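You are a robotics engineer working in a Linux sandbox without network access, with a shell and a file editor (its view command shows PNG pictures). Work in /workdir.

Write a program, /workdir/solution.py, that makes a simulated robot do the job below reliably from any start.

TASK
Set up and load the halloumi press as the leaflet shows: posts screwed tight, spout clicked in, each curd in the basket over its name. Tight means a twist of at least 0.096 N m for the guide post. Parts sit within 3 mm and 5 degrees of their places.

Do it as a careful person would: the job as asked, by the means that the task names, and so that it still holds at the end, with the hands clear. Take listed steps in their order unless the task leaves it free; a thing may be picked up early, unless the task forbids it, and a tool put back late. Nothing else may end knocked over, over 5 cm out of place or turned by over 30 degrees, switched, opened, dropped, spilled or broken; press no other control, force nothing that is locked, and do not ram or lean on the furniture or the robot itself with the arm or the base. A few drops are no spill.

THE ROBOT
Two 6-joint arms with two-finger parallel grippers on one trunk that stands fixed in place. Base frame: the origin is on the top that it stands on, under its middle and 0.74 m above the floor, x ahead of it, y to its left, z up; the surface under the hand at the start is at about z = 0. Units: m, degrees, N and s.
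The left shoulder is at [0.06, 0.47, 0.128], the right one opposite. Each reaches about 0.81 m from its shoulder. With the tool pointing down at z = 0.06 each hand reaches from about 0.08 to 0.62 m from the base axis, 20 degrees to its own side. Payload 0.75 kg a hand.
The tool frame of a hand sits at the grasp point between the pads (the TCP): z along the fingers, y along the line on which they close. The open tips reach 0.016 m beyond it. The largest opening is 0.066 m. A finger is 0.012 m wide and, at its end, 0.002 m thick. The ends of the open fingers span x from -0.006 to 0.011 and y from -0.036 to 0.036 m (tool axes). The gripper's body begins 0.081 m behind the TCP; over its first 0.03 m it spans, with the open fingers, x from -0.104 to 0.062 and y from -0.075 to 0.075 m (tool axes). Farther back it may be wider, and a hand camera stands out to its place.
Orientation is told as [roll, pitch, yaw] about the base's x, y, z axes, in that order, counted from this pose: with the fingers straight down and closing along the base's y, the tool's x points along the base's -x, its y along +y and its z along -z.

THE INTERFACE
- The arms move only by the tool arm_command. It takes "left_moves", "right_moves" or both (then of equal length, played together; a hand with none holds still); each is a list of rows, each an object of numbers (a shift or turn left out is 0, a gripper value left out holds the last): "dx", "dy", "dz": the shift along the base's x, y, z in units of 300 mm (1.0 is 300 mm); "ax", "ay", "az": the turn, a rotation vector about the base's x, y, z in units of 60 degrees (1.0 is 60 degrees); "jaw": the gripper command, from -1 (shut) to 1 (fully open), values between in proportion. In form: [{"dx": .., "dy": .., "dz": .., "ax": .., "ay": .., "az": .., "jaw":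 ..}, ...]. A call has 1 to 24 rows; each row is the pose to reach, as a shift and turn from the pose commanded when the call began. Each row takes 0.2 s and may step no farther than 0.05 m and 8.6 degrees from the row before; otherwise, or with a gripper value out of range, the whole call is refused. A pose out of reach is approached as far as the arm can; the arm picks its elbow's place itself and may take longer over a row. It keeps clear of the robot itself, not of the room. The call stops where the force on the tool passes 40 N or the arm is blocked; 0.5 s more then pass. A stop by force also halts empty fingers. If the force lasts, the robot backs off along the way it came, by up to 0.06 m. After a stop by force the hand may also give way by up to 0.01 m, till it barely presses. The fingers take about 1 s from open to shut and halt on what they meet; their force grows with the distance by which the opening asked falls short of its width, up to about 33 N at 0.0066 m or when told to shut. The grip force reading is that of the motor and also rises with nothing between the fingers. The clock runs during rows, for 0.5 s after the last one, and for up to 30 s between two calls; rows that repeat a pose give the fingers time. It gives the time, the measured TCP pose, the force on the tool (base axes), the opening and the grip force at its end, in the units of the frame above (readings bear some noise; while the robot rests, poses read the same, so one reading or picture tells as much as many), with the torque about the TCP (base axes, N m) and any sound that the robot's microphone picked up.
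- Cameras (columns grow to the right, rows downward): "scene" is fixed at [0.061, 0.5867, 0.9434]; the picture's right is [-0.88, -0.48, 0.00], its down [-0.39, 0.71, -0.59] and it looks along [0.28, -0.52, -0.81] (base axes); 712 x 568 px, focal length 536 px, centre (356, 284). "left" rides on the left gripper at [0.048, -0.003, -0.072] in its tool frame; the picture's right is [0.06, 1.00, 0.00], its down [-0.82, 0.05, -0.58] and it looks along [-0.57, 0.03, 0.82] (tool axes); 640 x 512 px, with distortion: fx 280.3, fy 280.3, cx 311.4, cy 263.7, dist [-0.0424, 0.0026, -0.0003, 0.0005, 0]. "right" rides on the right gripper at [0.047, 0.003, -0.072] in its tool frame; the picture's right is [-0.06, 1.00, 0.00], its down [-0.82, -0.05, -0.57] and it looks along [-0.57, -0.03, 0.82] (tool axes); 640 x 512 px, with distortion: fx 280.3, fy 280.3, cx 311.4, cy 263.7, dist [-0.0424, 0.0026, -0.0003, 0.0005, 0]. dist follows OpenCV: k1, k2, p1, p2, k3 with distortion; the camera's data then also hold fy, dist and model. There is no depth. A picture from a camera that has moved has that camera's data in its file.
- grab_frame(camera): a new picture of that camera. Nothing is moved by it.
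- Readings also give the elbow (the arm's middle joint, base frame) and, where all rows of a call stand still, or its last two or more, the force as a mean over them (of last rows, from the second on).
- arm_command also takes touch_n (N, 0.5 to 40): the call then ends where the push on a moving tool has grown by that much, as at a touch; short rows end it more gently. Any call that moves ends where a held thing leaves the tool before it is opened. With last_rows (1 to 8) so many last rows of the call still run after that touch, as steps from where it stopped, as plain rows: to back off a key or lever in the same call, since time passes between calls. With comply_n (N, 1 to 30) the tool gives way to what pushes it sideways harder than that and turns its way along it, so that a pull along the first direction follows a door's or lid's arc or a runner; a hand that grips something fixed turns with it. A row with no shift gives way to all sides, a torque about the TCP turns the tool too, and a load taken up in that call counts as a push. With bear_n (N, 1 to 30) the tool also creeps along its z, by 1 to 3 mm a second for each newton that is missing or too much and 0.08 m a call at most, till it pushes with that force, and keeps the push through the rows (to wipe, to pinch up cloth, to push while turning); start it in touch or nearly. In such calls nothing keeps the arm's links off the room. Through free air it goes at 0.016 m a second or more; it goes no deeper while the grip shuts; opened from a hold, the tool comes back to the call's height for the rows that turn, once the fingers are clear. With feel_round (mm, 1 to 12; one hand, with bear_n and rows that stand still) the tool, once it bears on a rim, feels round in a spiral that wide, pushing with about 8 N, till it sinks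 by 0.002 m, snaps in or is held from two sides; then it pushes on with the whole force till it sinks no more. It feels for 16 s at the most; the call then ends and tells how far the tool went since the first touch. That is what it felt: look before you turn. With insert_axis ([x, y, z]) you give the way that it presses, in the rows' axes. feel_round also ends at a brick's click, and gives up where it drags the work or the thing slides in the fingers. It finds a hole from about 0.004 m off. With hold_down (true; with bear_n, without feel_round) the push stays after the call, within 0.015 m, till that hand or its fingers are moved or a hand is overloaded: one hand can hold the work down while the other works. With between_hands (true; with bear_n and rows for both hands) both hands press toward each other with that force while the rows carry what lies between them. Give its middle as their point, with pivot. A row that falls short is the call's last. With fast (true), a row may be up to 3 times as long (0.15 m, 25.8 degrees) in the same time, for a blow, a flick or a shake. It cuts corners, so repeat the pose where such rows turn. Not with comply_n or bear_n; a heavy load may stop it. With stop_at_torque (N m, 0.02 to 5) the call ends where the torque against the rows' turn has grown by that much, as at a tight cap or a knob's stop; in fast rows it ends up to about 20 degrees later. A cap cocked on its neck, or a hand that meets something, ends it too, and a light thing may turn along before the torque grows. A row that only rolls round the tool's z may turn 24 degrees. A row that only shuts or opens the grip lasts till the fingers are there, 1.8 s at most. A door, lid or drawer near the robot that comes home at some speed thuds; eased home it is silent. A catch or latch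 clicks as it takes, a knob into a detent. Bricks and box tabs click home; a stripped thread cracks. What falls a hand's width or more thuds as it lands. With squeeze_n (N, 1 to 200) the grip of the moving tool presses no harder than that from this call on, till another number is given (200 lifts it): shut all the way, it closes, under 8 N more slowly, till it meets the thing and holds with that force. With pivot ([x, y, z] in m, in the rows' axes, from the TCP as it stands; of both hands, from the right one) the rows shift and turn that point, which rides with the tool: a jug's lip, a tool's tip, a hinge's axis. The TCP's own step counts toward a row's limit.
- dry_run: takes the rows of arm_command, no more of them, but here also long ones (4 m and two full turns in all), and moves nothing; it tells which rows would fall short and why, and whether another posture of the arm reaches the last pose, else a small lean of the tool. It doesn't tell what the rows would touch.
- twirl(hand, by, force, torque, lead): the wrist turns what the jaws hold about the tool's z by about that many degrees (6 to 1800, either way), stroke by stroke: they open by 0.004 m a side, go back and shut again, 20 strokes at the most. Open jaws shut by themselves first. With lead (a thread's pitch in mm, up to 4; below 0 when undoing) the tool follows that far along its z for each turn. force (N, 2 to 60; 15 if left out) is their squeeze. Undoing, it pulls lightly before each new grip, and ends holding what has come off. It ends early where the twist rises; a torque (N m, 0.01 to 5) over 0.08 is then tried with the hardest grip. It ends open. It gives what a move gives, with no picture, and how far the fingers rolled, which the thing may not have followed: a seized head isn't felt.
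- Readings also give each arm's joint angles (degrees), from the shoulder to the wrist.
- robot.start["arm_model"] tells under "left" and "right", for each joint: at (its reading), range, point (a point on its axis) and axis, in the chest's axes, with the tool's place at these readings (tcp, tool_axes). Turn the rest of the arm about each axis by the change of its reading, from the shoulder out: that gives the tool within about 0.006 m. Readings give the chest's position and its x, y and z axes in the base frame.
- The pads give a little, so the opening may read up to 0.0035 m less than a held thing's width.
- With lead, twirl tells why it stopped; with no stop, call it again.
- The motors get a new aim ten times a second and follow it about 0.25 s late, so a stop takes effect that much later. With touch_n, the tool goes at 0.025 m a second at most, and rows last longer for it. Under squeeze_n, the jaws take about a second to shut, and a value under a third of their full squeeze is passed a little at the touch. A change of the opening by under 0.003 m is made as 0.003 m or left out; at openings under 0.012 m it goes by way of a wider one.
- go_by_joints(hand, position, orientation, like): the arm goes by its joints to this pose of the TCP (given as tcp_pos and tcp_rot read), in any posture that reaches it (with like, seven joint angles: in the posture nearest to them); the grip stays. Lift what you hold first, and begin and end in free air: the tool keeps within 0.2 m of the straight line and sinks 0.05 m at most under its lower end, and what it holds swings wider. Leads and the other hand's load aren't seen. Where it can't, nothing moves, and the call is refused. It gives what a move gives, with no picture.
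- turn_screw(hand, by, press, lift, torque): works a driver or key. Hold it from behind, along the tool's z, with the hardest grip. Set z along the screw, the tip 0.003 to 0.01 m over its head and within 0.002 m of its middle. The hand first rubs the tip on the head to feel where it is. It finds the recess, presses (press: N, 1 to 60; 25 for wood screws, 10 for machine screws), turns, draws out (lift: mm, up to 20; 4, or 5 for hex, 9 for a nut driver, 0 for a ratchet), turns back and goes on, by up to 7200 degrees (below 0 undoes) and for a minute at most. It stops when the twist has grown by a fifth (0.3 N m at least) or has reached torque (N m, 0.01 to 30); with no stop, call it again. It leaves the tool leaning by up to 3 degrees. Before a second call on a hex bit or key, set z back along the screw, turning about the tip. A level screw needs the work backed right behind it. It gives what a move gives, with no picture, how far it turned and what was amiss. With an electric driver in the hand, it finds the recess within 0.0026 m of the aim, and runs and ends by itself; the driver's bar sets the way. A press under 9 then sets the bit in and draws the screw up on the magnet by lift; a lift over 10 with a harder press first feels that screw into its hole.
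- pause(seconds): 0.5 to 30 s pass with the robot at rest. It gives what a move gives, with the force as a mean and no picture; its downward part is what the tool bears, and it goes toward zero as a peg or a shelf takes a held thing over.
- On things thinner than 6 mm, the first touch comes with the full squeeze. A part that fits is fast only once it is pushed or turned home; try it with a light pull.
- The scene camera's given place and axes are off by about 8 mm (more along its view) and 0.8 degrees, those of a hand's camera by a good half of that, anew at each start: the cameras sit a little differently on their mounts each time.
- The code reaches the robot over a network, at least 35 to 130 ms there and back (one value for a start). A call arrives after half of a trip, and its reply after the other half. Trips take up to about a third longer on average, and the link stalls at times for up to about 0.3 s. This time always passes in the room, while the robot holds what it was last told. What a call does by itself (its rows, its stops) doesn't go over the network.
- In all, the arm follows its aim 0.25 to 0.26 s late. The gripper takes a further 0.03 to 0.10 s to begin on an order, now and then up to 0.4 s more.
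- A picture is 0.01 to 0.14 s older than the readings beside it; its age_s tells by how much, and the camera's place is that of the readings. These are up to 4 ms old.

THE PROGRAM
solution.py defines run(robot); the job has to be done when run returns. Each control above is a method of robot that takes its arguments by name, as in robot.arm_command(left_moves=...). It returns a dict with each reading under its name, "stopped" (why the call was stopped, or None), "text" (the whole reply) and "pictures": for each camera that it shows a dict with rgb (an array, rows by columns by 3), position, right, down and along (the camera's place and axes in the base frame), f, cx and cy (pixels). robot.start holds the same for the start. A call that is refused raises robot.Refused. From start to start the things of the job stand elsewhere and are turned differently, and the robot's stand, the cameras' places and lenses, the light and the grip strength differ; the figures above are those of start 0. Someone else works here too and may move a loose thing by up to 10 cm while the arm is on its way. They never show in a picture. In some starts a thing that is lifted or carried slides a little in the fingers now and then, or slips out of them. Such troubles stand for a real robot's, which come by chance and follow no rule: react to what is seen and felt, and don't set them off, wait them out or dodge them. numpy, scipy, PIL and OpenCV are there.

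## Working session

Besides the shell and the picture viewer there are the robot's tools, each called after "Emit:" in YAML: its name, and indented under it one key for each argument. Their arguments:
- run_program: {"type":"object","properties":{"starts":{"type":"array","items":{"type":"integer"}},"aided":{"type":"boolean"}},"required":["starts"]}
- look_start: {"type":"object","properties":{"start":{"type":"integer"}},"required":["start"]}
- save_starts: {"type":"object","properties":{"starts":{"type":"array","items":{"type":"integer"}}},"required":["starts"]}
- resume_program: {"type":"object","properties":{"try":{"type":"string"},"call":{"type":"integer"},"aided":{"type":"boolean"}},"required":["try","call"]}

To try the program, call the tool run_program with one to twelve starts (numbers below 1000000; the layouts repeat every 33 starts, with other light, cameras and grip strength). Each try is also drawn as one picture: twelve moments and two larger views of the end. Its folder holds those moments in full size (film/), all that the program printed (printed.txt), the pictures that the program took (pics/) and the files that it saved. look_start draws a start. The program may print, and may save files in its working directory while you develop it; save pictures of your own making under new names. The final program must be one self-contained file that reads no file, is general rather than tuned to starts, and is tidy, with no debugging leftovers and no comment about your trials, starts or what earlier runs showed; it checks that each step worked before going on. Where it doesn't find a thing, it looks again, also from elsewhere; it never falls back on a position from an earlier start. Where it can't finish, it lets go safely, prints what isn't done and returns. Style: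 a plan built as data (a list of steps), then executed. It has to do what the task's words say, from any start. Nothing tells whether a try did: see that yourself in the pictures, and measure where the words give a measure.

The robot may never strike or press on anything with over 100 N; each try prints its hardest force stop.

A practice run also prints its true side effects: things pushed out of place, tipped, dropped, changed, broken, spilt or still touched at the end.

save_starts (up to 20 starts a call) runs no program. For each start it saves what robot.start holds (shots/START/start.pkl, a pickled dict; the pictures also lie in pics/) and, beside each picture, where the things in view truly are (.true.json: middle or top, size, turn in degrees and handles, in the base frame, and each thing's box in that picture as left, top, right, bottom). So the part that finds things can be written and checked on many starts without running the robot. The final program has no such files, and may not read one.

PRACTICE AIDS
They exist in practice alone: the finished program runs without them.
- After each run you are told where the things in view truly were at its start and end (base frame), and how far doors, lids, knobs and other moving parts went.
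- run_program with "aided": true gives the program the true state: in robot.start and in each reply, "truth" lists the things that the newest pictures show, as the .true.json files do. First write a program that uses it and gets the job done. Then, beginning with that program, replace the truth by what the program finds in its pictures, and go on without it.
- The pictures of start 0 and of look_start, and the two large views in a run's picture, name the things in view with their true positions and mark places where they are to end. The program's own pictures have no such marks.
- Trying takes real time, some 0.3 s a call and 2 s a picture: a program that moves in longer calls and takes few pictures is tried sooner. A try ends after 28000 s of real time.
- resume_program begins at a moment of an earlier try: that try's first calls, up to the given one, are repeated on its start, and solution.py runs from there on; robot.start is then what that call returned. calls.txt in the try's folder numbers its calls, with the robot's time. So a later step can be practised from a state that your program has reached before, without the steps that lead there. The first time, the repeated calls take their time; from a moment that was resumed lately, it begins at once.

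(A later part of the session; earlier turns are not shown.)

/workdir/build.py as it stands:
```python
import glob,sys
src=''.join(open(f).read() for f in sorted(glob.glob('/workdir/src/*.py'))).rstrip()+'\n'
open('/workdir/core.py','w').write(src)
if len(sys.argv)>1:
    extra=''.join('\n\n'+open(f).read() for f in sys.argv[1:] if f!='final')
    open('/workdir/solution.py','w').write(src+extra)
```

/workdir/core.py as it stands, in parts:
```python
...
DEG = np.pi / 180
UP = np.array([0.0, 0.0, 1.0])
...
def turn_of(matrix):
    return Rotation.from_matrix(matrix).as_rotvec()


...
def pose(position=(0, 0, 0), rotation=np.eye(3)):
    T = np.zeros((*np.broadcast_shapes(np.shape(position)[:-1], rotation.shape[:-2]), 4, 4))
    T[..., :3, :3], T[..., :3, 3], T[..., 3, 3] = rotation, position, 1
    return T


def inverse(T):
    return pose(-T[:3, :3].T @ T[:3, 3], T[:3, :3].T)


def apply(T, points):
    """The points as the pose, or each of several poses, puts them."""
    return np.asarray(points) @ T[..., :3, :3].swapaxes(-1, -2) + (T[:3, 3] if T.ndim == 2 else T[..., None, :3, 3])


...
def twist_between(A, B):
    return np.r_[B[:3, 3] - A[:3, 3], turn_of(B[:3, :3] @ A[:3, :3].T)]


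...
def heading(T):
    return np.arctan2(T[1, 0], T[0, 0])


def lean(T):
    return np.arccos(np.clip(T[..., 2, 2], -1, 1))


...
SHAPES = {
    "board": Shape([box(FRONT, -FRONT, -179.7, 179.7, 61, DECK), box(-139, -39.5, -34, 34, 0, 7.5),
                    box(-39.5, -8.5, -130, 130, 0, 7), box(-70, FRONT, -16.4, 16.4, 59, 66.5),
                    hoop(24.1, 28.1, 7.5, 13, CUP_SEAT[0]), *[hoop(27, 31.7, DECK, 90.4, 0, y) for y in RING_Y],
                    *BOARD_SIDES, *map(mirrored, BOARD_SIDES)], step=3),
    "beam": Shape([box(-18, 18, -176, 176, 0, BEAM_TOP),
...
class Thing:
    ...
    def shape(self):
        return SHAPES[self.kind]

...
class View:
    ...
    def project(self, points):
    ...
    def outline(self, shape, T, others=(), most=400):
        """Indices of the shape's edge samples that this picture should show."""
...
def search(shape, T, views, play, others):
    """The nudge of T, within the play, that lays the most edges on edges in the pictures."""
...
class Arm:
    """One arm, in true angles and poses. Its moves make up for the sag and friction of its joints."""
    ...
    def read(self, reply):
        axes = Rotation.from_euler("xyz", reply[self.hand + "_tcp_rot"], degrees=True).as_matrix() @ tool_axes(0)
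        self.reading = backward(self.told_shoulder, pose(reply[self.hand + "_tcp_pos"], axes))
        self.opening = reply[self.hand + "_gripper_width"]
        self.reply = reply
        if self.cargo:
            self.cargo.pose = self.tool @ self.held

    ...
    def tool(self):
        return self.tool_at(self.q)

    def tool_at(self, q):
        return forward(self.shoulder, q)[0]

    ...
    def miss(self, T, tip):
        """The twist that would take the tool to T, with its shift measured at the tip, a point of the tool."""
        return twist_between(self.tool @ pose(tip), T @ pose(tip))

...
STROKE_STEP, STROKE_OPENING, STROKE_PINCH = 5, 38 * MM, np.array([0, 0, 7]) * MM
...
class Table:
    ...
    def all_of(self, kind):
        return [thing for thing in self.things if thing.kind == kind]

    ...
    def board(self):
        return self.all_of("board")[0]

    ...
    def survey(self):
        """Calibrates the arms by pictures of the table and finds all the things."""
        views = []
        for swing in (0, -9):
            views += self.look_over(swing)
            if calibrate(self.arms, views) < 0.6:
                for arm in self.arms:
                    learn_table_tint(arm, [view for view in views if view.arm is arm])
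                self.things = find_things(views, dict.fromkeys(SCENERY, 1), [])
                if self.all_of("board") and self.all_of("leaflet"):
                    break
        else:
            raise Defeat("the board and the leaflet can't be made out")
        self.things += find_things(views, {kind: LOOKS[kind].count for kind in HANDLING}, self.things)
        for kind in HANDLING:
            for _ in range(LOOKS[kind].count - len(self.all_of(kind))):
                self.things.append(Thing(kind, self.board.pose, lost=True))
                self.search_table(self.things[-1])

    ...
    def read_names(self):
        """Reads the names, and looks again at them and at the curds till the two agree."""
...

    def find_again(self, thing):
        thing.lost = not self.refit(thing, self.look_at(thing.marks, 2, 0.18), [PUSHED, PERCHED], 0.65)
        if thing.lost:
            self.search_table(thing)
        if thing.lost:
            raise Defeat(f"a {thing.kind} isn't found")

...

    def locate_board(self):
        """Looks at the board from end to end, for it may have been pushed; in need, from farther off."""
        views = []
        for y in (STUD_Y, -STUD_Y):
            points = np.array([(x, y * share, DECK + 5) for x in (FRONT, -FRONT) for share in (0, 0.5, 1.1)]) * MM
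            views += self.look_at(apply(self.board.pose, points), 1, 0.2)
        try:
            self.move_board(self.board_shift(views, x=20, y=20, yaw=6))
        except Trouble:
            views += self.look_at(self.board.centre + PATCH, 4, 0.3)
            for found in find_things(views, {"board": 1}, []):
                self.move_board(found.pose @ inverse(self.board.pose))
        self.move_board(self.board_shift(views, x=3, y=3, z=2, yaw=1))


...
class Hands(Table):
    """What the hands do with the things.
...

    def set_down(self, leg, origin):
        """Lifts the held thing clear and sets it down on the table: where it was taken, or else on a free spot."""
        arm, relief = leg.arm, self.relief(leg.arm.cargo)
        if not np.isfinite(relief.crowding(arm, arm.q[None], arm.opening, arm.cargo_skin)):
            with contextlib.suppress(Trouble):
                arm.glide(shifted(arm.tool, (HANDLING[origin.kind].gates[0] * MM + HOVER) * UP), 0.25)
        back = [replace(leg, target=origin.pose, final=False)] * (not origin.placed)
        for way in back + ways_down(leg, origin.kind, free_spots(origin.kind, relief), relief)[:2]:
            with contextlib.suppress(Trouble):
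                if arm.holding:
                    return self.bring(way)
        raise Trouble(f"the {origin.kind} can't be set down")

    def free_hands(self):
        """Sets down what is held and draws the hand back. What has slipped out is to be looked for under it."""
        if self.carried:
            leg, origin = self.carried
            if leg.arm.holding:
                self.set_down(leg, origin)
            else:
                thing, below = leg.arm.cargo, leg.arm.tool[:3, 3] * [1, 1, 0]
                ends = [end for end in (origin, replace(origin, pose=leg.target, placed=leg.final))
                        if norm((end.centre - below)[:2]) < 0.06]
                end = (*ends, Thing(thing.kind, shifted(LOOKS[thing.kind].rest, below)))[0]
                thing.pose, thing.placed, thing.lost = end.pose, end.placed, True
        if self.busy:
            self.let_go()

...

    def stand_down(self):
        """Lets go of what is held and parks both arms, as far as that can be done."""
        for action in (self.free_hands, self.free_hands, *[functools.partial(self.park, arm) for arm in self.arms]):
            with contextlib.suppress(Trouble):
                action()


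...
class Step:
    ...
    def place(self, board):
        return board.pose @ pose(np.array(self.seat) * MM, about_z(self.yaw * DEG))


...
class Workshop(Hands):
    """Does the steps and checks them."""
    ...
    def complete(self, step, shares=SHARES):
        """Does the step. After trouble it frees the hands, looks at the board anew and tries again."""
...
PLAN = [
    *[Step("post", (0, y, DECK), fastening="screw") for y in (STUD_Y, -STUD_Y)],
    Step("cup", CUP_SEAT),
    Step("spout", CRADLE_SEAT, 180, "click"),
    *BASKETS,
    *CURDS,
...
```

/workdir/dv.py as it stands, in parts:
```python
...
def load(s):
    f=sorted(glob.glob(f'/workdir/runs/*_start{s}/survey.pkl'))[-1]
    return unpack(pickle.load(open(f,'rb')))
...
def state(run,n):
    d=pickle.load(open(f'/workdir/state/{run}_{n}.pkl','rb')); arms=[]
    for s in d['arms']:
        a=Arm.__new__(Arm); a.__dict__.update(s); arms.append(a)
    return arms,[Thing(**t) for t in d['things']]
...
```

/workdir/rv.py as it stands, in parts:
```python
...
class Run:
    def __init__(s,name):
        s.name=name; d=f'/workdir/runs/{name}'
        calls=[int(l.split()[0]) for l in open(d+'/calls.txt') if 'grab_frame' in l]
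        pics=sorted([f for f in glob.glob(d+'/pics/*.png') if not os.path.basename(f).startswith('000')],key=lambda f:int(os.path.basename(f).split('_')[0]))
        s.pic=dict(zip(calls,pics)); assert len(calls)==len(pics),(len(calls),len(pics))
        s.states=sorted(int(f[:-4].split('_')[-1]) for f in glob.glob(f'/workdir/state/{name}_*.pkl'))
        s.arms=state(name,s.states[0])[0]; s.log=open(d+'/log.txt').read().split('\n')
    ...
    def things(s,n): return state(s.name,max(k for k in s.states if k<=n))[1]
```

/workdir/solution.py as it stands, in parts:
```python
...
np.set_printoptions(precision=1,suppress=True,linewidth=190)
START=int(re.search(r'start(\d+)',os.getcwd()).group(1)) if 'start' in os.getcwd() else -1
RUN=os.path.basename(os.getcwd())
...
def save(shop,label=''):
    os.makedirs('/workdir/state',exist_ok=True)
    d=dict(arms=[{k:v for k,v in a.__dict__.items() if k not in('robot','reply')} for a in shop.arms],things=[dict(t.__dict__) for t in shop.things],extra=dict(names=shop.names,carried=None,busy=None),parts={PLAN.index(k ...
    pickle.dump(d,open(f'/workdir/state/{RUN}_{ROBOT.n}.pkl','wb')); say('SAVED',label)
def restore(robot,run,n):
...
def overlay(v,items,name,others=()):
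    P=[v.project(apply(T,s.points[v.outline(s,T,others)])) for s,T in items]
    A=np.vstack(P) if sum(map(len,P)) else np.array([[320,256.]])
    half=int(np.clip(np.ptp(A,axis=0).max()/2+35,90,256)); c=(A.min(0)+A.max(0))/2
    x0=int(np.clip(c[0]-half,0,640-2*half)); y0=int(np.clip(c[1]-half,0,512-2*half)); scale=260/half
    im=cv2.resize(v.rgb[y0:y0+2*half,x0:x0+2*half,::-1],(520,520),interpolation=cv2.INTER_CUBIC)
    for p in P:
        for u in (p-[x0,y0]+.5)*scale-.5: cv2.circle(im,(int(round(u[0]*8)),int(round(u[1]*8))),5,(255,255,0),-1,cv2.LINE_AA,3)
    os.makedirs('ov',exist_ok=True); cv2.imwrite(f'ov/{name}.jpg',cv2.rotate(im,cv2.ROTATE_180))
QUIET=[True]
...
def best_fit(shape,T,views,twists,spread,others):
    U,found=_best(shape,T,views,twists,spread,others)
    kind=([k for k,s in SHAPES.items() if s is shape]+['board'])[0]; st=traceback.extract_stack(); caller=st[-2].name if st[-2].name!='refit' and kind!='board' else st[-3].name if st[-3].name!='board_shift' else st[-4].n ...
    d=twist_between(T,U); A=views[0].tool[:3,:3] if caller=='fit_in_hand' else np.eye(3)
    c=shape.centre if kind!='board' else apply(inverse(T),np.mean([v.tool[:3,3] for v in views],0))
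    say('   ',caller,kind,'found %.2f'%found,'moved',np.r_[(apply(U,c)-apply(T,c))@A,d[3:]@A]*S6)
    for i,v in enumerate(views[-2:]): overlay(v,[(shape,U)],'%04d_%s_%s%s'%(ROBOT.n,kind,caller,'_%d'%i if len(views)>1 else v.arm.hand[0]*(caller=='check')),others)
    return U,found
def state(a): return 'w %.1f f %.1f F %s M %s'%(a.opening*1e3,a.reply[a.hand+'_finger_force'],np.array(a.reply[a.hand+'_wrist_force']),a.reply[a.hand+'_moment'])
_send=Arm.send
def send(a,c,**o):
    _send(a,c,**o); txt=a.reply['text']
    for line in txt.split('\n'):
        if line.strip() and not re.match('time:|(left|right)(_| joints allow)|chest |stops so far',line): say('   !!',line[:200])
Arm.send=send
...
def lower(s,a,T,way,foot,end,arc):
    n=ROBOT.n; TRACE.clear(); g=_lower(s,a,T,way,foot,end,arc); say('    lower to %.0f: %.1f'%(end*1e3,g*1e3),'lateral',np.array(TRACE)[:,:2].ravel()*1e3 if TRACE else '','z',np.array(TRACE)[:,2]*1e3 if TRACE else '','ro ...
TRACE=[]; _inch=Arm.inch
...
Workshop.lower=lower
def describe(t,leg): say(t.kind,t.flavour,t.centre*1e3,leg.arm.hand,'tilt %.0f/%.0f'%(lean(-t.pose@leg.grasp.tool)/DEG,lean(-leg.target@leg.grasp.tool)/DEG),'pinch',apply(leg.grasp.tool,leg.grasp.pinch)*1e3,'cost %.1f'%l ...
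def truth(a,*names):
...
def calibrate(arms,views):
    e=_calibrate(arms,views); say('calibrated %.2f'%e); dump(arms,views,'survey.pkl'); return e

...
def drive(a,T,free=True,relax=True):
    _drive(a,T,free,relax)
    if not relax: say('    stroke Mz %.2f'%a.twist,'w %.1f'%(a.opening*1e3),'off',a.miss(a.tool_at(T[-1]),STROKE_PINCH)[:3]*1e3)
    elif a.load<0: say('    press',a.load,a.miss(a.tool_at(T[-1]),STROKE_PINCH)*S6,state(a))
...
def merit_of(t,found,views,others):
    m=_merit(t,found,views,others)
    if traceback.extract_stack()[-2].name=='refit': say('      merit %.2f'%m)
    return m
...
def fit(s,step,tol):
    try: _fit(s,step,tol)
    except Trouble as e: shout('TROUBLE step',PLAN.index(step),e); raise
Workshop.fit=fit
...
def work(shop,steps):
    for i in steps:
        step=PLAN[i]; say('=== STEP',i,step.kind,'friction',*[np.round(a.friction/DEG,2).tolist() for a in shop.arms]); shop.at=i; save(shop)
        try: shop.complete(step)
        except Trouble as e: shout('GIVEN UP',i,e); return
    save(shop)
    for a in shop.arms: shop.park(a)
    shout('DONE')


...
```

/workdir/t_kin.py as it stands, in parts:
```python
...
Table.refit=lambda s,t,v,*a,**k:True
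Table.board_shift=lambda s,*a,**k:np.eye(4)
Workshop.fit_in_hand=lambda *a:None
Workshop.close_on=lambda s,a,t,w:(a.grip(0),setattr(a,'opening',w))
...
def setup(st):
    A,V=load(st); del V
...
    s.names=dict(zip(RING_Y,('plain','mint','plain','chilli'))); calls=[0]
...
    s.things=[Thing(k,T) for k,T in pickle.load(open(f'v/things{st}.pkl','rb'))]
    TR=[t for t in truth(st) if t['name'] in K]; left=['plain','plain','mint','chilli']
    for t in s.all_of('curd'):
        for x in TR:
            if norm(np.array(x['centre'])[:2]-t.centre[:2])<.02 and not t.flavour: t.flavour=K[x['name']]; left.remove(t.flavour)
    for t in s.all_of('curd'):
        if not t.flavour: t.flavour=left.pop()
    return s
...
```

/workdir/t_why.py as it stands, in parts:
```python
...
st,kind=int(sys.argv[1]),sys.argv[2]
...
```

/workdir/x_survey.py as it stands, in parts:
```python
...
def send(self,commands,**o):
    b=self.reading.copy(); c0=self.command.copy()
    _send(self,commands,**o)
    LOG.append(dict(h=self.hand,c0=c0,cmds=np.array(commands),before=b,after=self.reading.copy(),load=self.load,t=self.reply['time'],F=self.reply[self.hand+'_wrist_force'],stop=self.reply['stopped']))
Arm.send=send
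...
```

```bash
cd /workdir && cat > x_dev.py <<'EOF'
# ---- dev harness
import pickle, os, re, time, copy, traceback
np.set_printoptions(precision=1,suppress=True,linewidth=190)
START=int(re.search(r'start(\d+)',os.getcwd()).group(1)) if 'start' in os.getcwd() else -1
RUN=os.path.basename(os.getcwd())
S6=np.repeat([1e3,1/DEG],3)
class Counted:
    def __init__(s,robot,n=0): s.__dict__.update(r=robot,n=n,start=robot.start,Refused=robot.Refused)
    def __getattr__(s,k):
        f=getattr(s.r,k)
        def g(*a,**kw):
            s.__dict__['n']+=1; return f(*a,**kw)
        return g
ROBOT=None
def say(*a):
    with open('log.txt','a') as f: print('[%d]'%ROBOT.n,*a,file=f)
def shout(*a): say(*a); print('[%d]'%ROBOT.n,*a,flush=True)
def armstate(a): return {k:v for k,v in a.__dict__.items() if k not in('robot','reply','cargo')}
def save(shop,label=''):
    os.makedirs('/workdir/state',exist_ok=True)
    d=dict(arms=[armstate(a) for a in shop.arms],things=[dict(t.__dict__) for t in shop.things],extra=dict(names=shop.names,carried=None,busy=None),parts={PLAN.index(k):shop.things.index(v) for k,v in shop.parts.items()},seated=[PLAN.index(k) for k in shop.seated])
    pickle.dump(d,open(f'/workdir/state/{RUN}_{ROBOT.n}.pkl','wb')); say('SAVED',label)
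def restore(robot,run,n):
    global ROBOT
    ROBOT=Counted(robot,n); d=pickle.load(open(f'/workdir/state/{run}_{n}.pkl','rb'))
    shop=Workshop.__new__(Workshop); shop.arms=[]; shop.__dict__.update(d['extra'])
    for s in d['arms']:
        a=Arm.__new__(Arm); a.__dict__.update(s); a.cargo=None; a.robot=ROBOT; a.read(robot.start); shop.arms.append(a)
    shop.things=[Thing(**t) for t in d['things']]; shop.parts={PLAN[k]:shop.things[v] for k,v in d['parts'].items()}
    shop.seated={PLAN[k] for k in d['seated']}
    return shop
def fresh(robot):
    global ROBOT
    ROBOT=Counted(robot); return Workshop(ROBOT)
def overlay(v,items,name,others=()):
    P=[v.project(apply(T,s.points[v.outline(s,T,others)])) for s,T in items]
    A=np.vstack(P) if sum(map(len,P)) else np.array([[320,256.]])
    half=int(np.clip(np.ptp(A,axis=0).max()/2+35,90,256)); c=(A.min(0)+A.max(0))/2
    x0=int(np.clip(c[0]-half,0,640-2*half)); y0=int(np.clip(c[1]-half,0,512-2*half)); scale=260/half
    im=cv2.resize(v.rgb[y0:y0+2*half,x0:x0+2*half,::-1],(520,520),interpolation=cv2.INTER_CUBIC)
    for p in P:
        for u in (p-[x0,y0]+.5)*scale-.5: cv2.circle(im,(int(round(u[0]*8)),int(round(u[1]*8))),5,(255,255,0),-1,cv2.LINE_AA,3)
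    os.makedirs('ov',exist_ok=True); cv2.imwrite(f'ov/{name}.jpg',cv2.rotate(im,cv2.ROTATE_180))
_look=Arm.look
def look(a):
    v=_look(a); v.call=ROBOT.n; return v
Arm.look=look
_best=best_fit
def best_fit(shape,T,views,doubt,plays,others):
    U,found=_best(shape,T,views,doubt,plays,others)
    kind=([k for k,s in SHAPES.items() if s is shape]+['board'])[0]; st=traceback.extract_stack()
    caller=[f.name for f in st[:-1] if f.name not in('refit','board_shift','<genexpr>','<listcomp>')][-1]
    d=twist_between(T,U); A=views[0].tool[:3,:3] if caller=='fit_in_hand' else np.eye(3)
    c=shape.centre if kind!='board' else apply(inverse(T),np.mean([v.tool[:3,3] for v in views],0))
    say('   ',caller,kind,'found %.2f'%found,'moved',np.r_[(apply(U,c)-apply(T,c))@A,d[3:]@A]*S6)
    with open('fits.pkl','ab') as f: pickle.dump(dict(n=ROBOT.n,caller=caller,kind=kind,T=T,U=U,found=found,doubt=doubt,plays=plays,views=[dict(call=v.call,hand=v.arm.hand,tool=v.tool,pose=v.pose,opening=v.opening) for v in views],others=[(o.kind,o.pose) for o in others]),f)
    for i,v in enumerate(views[-2:]): overlay(v,[(shape,U)],'%04d_%s_%s%s'%(ROBOT.n,kind,caller,'_%d'%v.call if caller in('measure','find_again','locate_board') else ''),others)
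    return U,found
def state(a): return 'w %.1f f %.1f F %s M %s'%(a.opening*1e3,a.reply[a.hand+'_finger_force'],np.array(a.reply[a.hand+'_wrist_force']),a.reply[a.hand+'_moment'])
_send=Arm.send
def send(a,c,**o):
    try: _send(a,c,**o)
    finally:
        for line in a.reply['text'].split('\n'):
            if line.strip() and not re.match('time:|(left|right)(_| joints allow)|chest |stops so far',line): say('   !!',line[:200])
Arm.send=send
_balk=Arm.balk
def balk(a,reason): say('   BALK',a.hand,reason,'q',a.q/DEG,'tcp',a.tool[:3,3]*1e3,state(a)); _balk(a,reason)
Arm.balk=balk
_grip=Arm.grip
def grip(a,o,*s,**k):
    _grip(a,o,*s,**k)
    if o==0: say('    grip',state(a))
Arm.grip=grip
_settle=Arm.settle
def settle(a,T,tip,*r,**k):
    m0=a.miss(T,tip); n=ROBOT.n; TRACE.clear()
    try: _settle(a,T,tip,*r,**k)
    finally: say('    settle',m0[:3]*1e3,'->',a.miss(T,tip)*S6,'in',ROBOT.n-n,*(['trace',np.array(TRACE)[:,:3].ravel()*1e3] if len(TRACE)>4 else []))
Arm.settle=settle
_lower=Hands.lower
def lower(s,a,T,way,foot,end,arc):
    n=ROBOT.n; TRACE.clear(); g=_lower(s,a,T,way,foot,end,arc); say('    lower to %.0f: %.1f'%(end*1e3,g*1e3),'lateral',np.array(TRACE)[:,:2].ravel()*1e3 if TRACE else '','z',np.array(TRACE)[:,2]*1e3 if TRACE else '','rot',a.miss(T,foot)[3:]/DEG,state(a)); return g
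TRACE=[]; _inch=Arm.inch
def inch(a,T,tip,arc,free=True): _inch(a,T,tip,arc,free); TRACE.append(a.miss(T,tip))
Arm.inch=inch
Hands.lower=lower
def describe(t,leg): say(t.kind,t.flavour,t.centre*1e3,leg.arm.hand,'tilt %.0f/%.0f'%(lean(-t.pose@leg.grasp.tool)/DEG,lean(-leg.target@leg.grasp.tool)/DEG),'pinch',apply(leg.grasp.tool,leg.grasp.pinch)*1e3,'cost %.1f'%leg.cost,'->',leg.target[:3,3]*1e3,'final' if leg.final else '')
def dump(arms,views,name,**more):
    A={a.hand:armstate(a) for a in arms}
    V=[{**v.__dict__,'arm':v.arm.hand,'colour':None,'rgb':cv2.imencode('.png',v.rgb)[1]} for v in views]
    pickle.dump(dict(arms=A,views=V,**more),open(name,'wb'))
_calibrate=calibrate
def calibrate(arms,views):
    e=_calibrate(arms,views); say('calibrated %.2f'%e); dump(arms,views,'survey.pkl'); return e
_take=Hands.take
def take(s,t,leg): describe(t,leg); _take(s,t,leg)
Hands.take=take
_drive=Arm.drive
def drive(a,T,free=True,relax=True):
    _drive(a,T,free,relax)
    if not relax: say('    stroke Mz %.2f'%a.twist,'w %.1f'%(a.opening*1e3),'off',a.miss(a.tool_at(T[-1]),STROKE_PINCH)[:3]*1e3)
    elif a.load<0: say('    press',a.load,a.miss(a.tool_at(T[-1]),STROKE_PINCH)*S6,state(a))
Arm.drive=drive
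_merit=merit_of
def merit_of(t,found,views,others):
    m=_merit(t,found,views,others)
    if traceback.extract_stack()[-2].name=='refit': say('      merit %.2f'%m)
    return m
_measure=Workshop.measure
def measure(s,step,count):
    r=_measure(s,step,count); t=s.parts[step]; m=inverse(step.place(s.board))@t.pose
    say('    PLACE',t.kind,np.r_[apply(m,t.shape.centre)-t.shape.centre,turn_of(m[:3,:3])]*S6,'misfit %.2f'%r,'board',s.board.pose[:2,3]*1e3,'%.2f'%(heading(s.board.pose)/DEG)); return r
Workshop.measure=measure
_fit=Workshop.fit
def fit(s,step,tol):
    try: _fit(s,step,tol)
    except Trouble as e: shout('TROUBLE step',PLAN.index(step),e); raise
Workshop.fit=fit
for _n in ('free_hands','locate_board','find_again','search_table','set_down','stand_down'):
    def _w(s,*a,_f=getattr(Workshop,_n),_n=_n):
        say('  --',_n,*[t.kind for t in a if hasattr(t,'kind')])
        try: _f(s,*a)
        except Trouble as e: shout('  FAILED',_n,e); raise
    setattr(Workshop,_n,_w)
def work(shop,steps):
    try:
        for i in steps:
            step=PLAN[i]; say('=== STEP',i,step.kind,'friction',*[np.round(a.friction/DEG,2).tolist() for a in shop.arms]); save(shop)
            shop.complete(step)
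        save(shop); shout('DONE')
    except (Trouble,Defeat) as e: shout('GIVEN UP',i,e)
    finally: shop.stand_down()
EOF
cat > x_e1.py <<'EOF'
def run(robot):
    shop=fresh(robot); shop.survey(); shop.read_names(); say(shop.names,[(t.flavour,t.lost) for t in shop.all_of('curd')])
    work(shop,range(len(PLAN)))
EOF
python3 build.py x_dev.py x_e1.py && python3 -c "import solution" && cat t_why.py t_kin.py t_map.py dv.py rv.py; df -h /workdir | tail -1; du -sh runs
```

```text
from t_kin import *
st,kind=int(sys.argv[1]),sys.argv[2]
s=setup(st)
if kind!='post':
    for t,step in zip(s.all_of('post'),PLAN): t.pose=step.place(s.board); t.placed=True
    t=s.all_of('cup')[0]; t.pose=PLAN[2].place(s.board); t.placed=True
goal=[p for p in PLAN if p.kind==kind][0].place(s.board)
for t in s.all_of(kind):
    relief=s.relief(t)
    for name,T,rise in (('start',t.pose,LIFT),('goal',goal,HANDLING[kind].gates[0]*MM+HOVER)):
        for arm in s.arms:
            c,sp=grasp_costs(arm,kind,grasps_of(kind),T,relief,rise); print(name,t.centre*1e3,arm.hand,np.round(c,1) if len(c)<40 else np.sort(c)[:5])
# offline kinematic dry run of the whole plan: perfect moves, perfect sight
from dv import *
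import sys, traceback
class R: pass
def send(a,c,**o):
    c=np.array(c); a.calls[0]+=1
    assert len(c)<=23,len(c)
    a.command=c[-1]; a.clicked=True; a.reply={'stopped':None,'text':'snap',a.hand+'_moment':[0,0,0.3*(a.jaw==0)]}
def drive(a,t,free=True,relax=True):
    send(a,list(t)+[t[-1]]*4*relax); a.reading=t[-1]-a.offsets
    if a.cargo: a.cargo.pose=a.tool@a.held
    if not within_limits(t,5.5*DEG): LOG.append('LIMIT %s'%np.round(t[np.argmax(strain(t))]/DEG))
def grip(a,o,s=200): a.jaw=min(o,WIDEST); a.opening=a.jaw if o>0 else .017
Arm.send,Arm.drive,Arm.grip,Arm.look=send,drive,grip,lambda a:types.SimpleNamespace(stand_at=lambda T:0,tool=np.eye(4))
Table.refit=lambda s,t,v,*a,**k:True
Table.board_shift=lambda s,*a,**k:np.eye(4)
Workshop.fit_in_hand=lambda *a:None
Workshop.close_on=lambda s,a,t,w:(a.grip(0),setattr(a,'opening',w))
_take=Workshop.take
def take(s,t,leg):
    LOG.append('%s%d/%d(%.0f)'%(leg.arm.hand[0].upper(),lean(-t.pose@leg.grasp.tool)/DEG+.5,lean(-leg.target@leg.grasp.tool)/DEG+.5,leg.cost)+('' if leg.final else '>[%.2f %.2f]>'%tuple(leg.target[:2,3]))); _take(s,t,leg)
Workshop.take=take
_bs=best_stroke
def bs(*a):
    arm,S=_bs(*a); LOG.append('screw%s%d/%d'%(arm.hand[0].upper(),lean(-S[0])/DEG+.5,5*len(S)-5)); return arm,S
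core.best_stroke=bs
K={'plain curd':'plain','mint curd':'mint','chilli curd':'chilli'}
def setup(st):
    A,V=load(st); del V
    s=Workshop.__new__(Workshop); s.arms=list(A.values()); s.parts={}; s.seated=set(); s.carried=s.busy=None
    s.names=dict(zip(RING_Y,('plain','mint','plain','chilli'))); calls=[0]
    for a in s.arms: a.calls=calls; a.cargo=None; a.shunned=[]; a.clicked=False; a.friction=FRICTION; a.load=0; a.jaw=a.opening=WIDEST; a.reading=stance(a,*PARKED)-a.offsets
    s.things=[Thing(k,T) for k,T in pickle.load(open(f'v/things{st}.pkl','rb'))]
    TR=[t for t in truth(st) if t['name'] in K]; left=['plain','plain','mint','chilli']
    for t in s.all_of('curd'):
        for x in TR:
            if norm(np.array(x['centre'])[:2]-t.centre[:2])<.02 and not t.flavour: t.flavour=K[x['name']]; left.remove(t.flavour)
    for t in s.all_of('curd'):
        if not t.flavour: t.flavour=left.pop()
    return s
if __name__=='__main__':
  for st in map(int,sys.argv[1:]):
    SHOP=s=setup(st); t0=time.time(); out=[]; LOG=[]
    for step in PLAN:
        LOG.clear()
        try: s.fit(step,.75)
        except (Trouble,Defeat) as e:
            LOG.append('FAIL<%s @%s>'%(e,'/'.join(f.name for f in traceback.extract_tb(e.__traceback__)[2:5])))
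            t=s.parts[step]; s.seated.add(step)
            t.pose=step.place(s.board); t.placed=True; s.carried=s.busy=None
            for a in s.arms: a.reading=stance(a,*PARKED)-a.offsets; a.jaw=a.opening=WIDEST; a.cargo=None
        txt=step.kind[:4]+':'+''.join(LOG)
        if 'FAIL' in txt or 'LIMIT' in txt or step.kind in('post','beam','spout') or any('(%d)'%c in txt for c in range(13,99)): out.append(txt)
    print(st,'%.0fs'%(time.time()-t0),s.arms[0].calls,*out,flush=True)
# plan view of a layout
from dv import *
import sys
ims=[]
for st in map(int,sys.argv[1:]):
    th=[Thing(k,T) for k,T in pickle.load(open(f'v/things{st}.pkl','rb'))]
    im=np.full((560,900,3),255,np.uint8)
    def px(P): return np.c_[450-P[:,1]*640,530-P[:,0]*640].astype(int)
    for P,c in [(FIXTURES.skin,(120,120,120))]+[(apply(t.pose,t.shape.skin),dict(spout=(0,0,255),post=(0,140,0),board=(0,160,220)).get(t.kind,(200,100,50))) for t in th]:
        for u in px(P): cv2.circle(im,tuple(map(int,u)),1,c,-1)
    cv2.putText(im,str(st),(10,30),0,1,(0,0,0),2); ims.append(im)
    for t in th:
        if t.kind in('spout','post'): print(st,t.kind,t.centre*1e3,'%.0f'%(heading(t.pose@inverse(LOOKS[t.kind].rest))/DEG))
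cv2.imwrite('v/m.png',np.vstack(ims))
import pickle, types, json, glob, time
from core import *
import core
np.set_printoptions(precision=2,suppress=True,linewidth=170)
def unpack(D):
    arms={}
    for h,d in D['arms'].items():
        a=Arm.__new__(Arm); a.__dict__.update(d); arms[h]=a
    views=[]
    for d in D['views']:
        v=View.__new__(View); v.__dict__.update(d); v.arm=arms[d['arm']]; v.rgb=cv2.imdecode(d['rgb'],1)
        v.colour=cv2.GaussianBlur(v.rgb.astype(np.float32),(0,0),0.6)@OPPONENT.T; v.locate(); views.append(v)
    return arms,views
def load(s):
    f=sorted(glob.glob(f'/workdir/runs/*_start{s}/survey.pkl'))[-1]
    return unpack(pickle.load(open(f,'rb')))
def truth(s):
    out={}
    for f in glob.glob(f'/workdir/shots/{s%33}/pics/*.true.json'):
        d=json.load(open(f))
        for t in (d if isinstance(d,list) else d.get('things',d)):
            p=t['centre']; out[(t['name'],tuple(np.round(p,2)))]=t
    return list(out.values())
def overlay(v,items,scale=3,half=None,others=(),flip=True,centre=None):
    P=[v.project(apply(T,s.points[v.outline(s,T,others)])) for s,T in items]
    A=np.vstack(P) if sum(map(len,P)) else np.array([[320,256.]])
    if half is None: x0,y0,w,h=0,0,640,512
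    else:
        c=(A.min(0)+A.max(0))/2 if centre is None else centre; x0=int(np.clip(c[0]-half,0,640-2*half)); y0=int(np.clip(c[1]-half,0,512-2*half)); w=h=2*half
    im=cv2.resize(v.rgb[y0:y0+h,x0:x0+w,::-1],None,fx=scale,fy=scale,interpolation=cv2.INTER_CUBIC)
    for p in P:
        for u in (p-[x0,y0]+.5)*scale-.5: cv2.circle(im,(int(round(u[0]*8)),int(round(u[1]*8))),7 if scale>1.4 else 3,(255,255,0),-1,cv2.LINE_AA,3)
    return cv2.rotate(im,cv2.ROTATE_180) if flip else im
from mont import mont
def state(run,n):
    d=pickle.load(open(f'/workdir/state/{run}_{n}.pkl','rb')); arms=[]
    for s in d['arms']:
        a=Arm.__new__(Arm); a.__dict__.update(s); arms.append(a)
    return arms,[Thing(**t) for t in d['things']]
def pic_view(arms,f,opening=0.066):
    j=json.load(open(f.replace('.png','.json'))); a=arms[0 if 'left' in f.split('/')[-1] else 1]
    j['rgb']=np.ascontiguousarray(cv2.imread(f)[:,:,::-1]); a.opening=opening
    return View(a,j,camera_pose(j))
from dv import *
import os,re
class Run:
    def __init__(s,name):
        s.name=name; d=f'/workdir/runs/{name}'
        calls=[int(l.split()[0]) for l in open(d+'/calls.txt') if 'grab_frame' in l]
        pics=sorted([f for f in glob.glob(d+'/pics/*.png') if not os.path.basename(f).startswith('000')],key=lambda f:int(os.path.basename(f).split('_')[0]))
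        s.pic=dict(zip(calls,pics)); assert len(calls)==len(pics),(len(calls),len(pics))
        s.states=sorted(int(f[:-4].split('_')[-1]) for f in glob.glob(f'/workdir/state/{name}_*.pkl'))
        s.arms=state(name,s.states[0])[0]; s.log=open(d+'/log.txt').read().split('\n')
    def view(s,n,opening=.066): return pic_view(s.arms,s.pic[n],opening)
    def things(s,n): return state(s.name,max(k for k in s.states if k<=n))[1]
/dev/vda        252G  4.4G   77G   6% /
2.8G	runs
```

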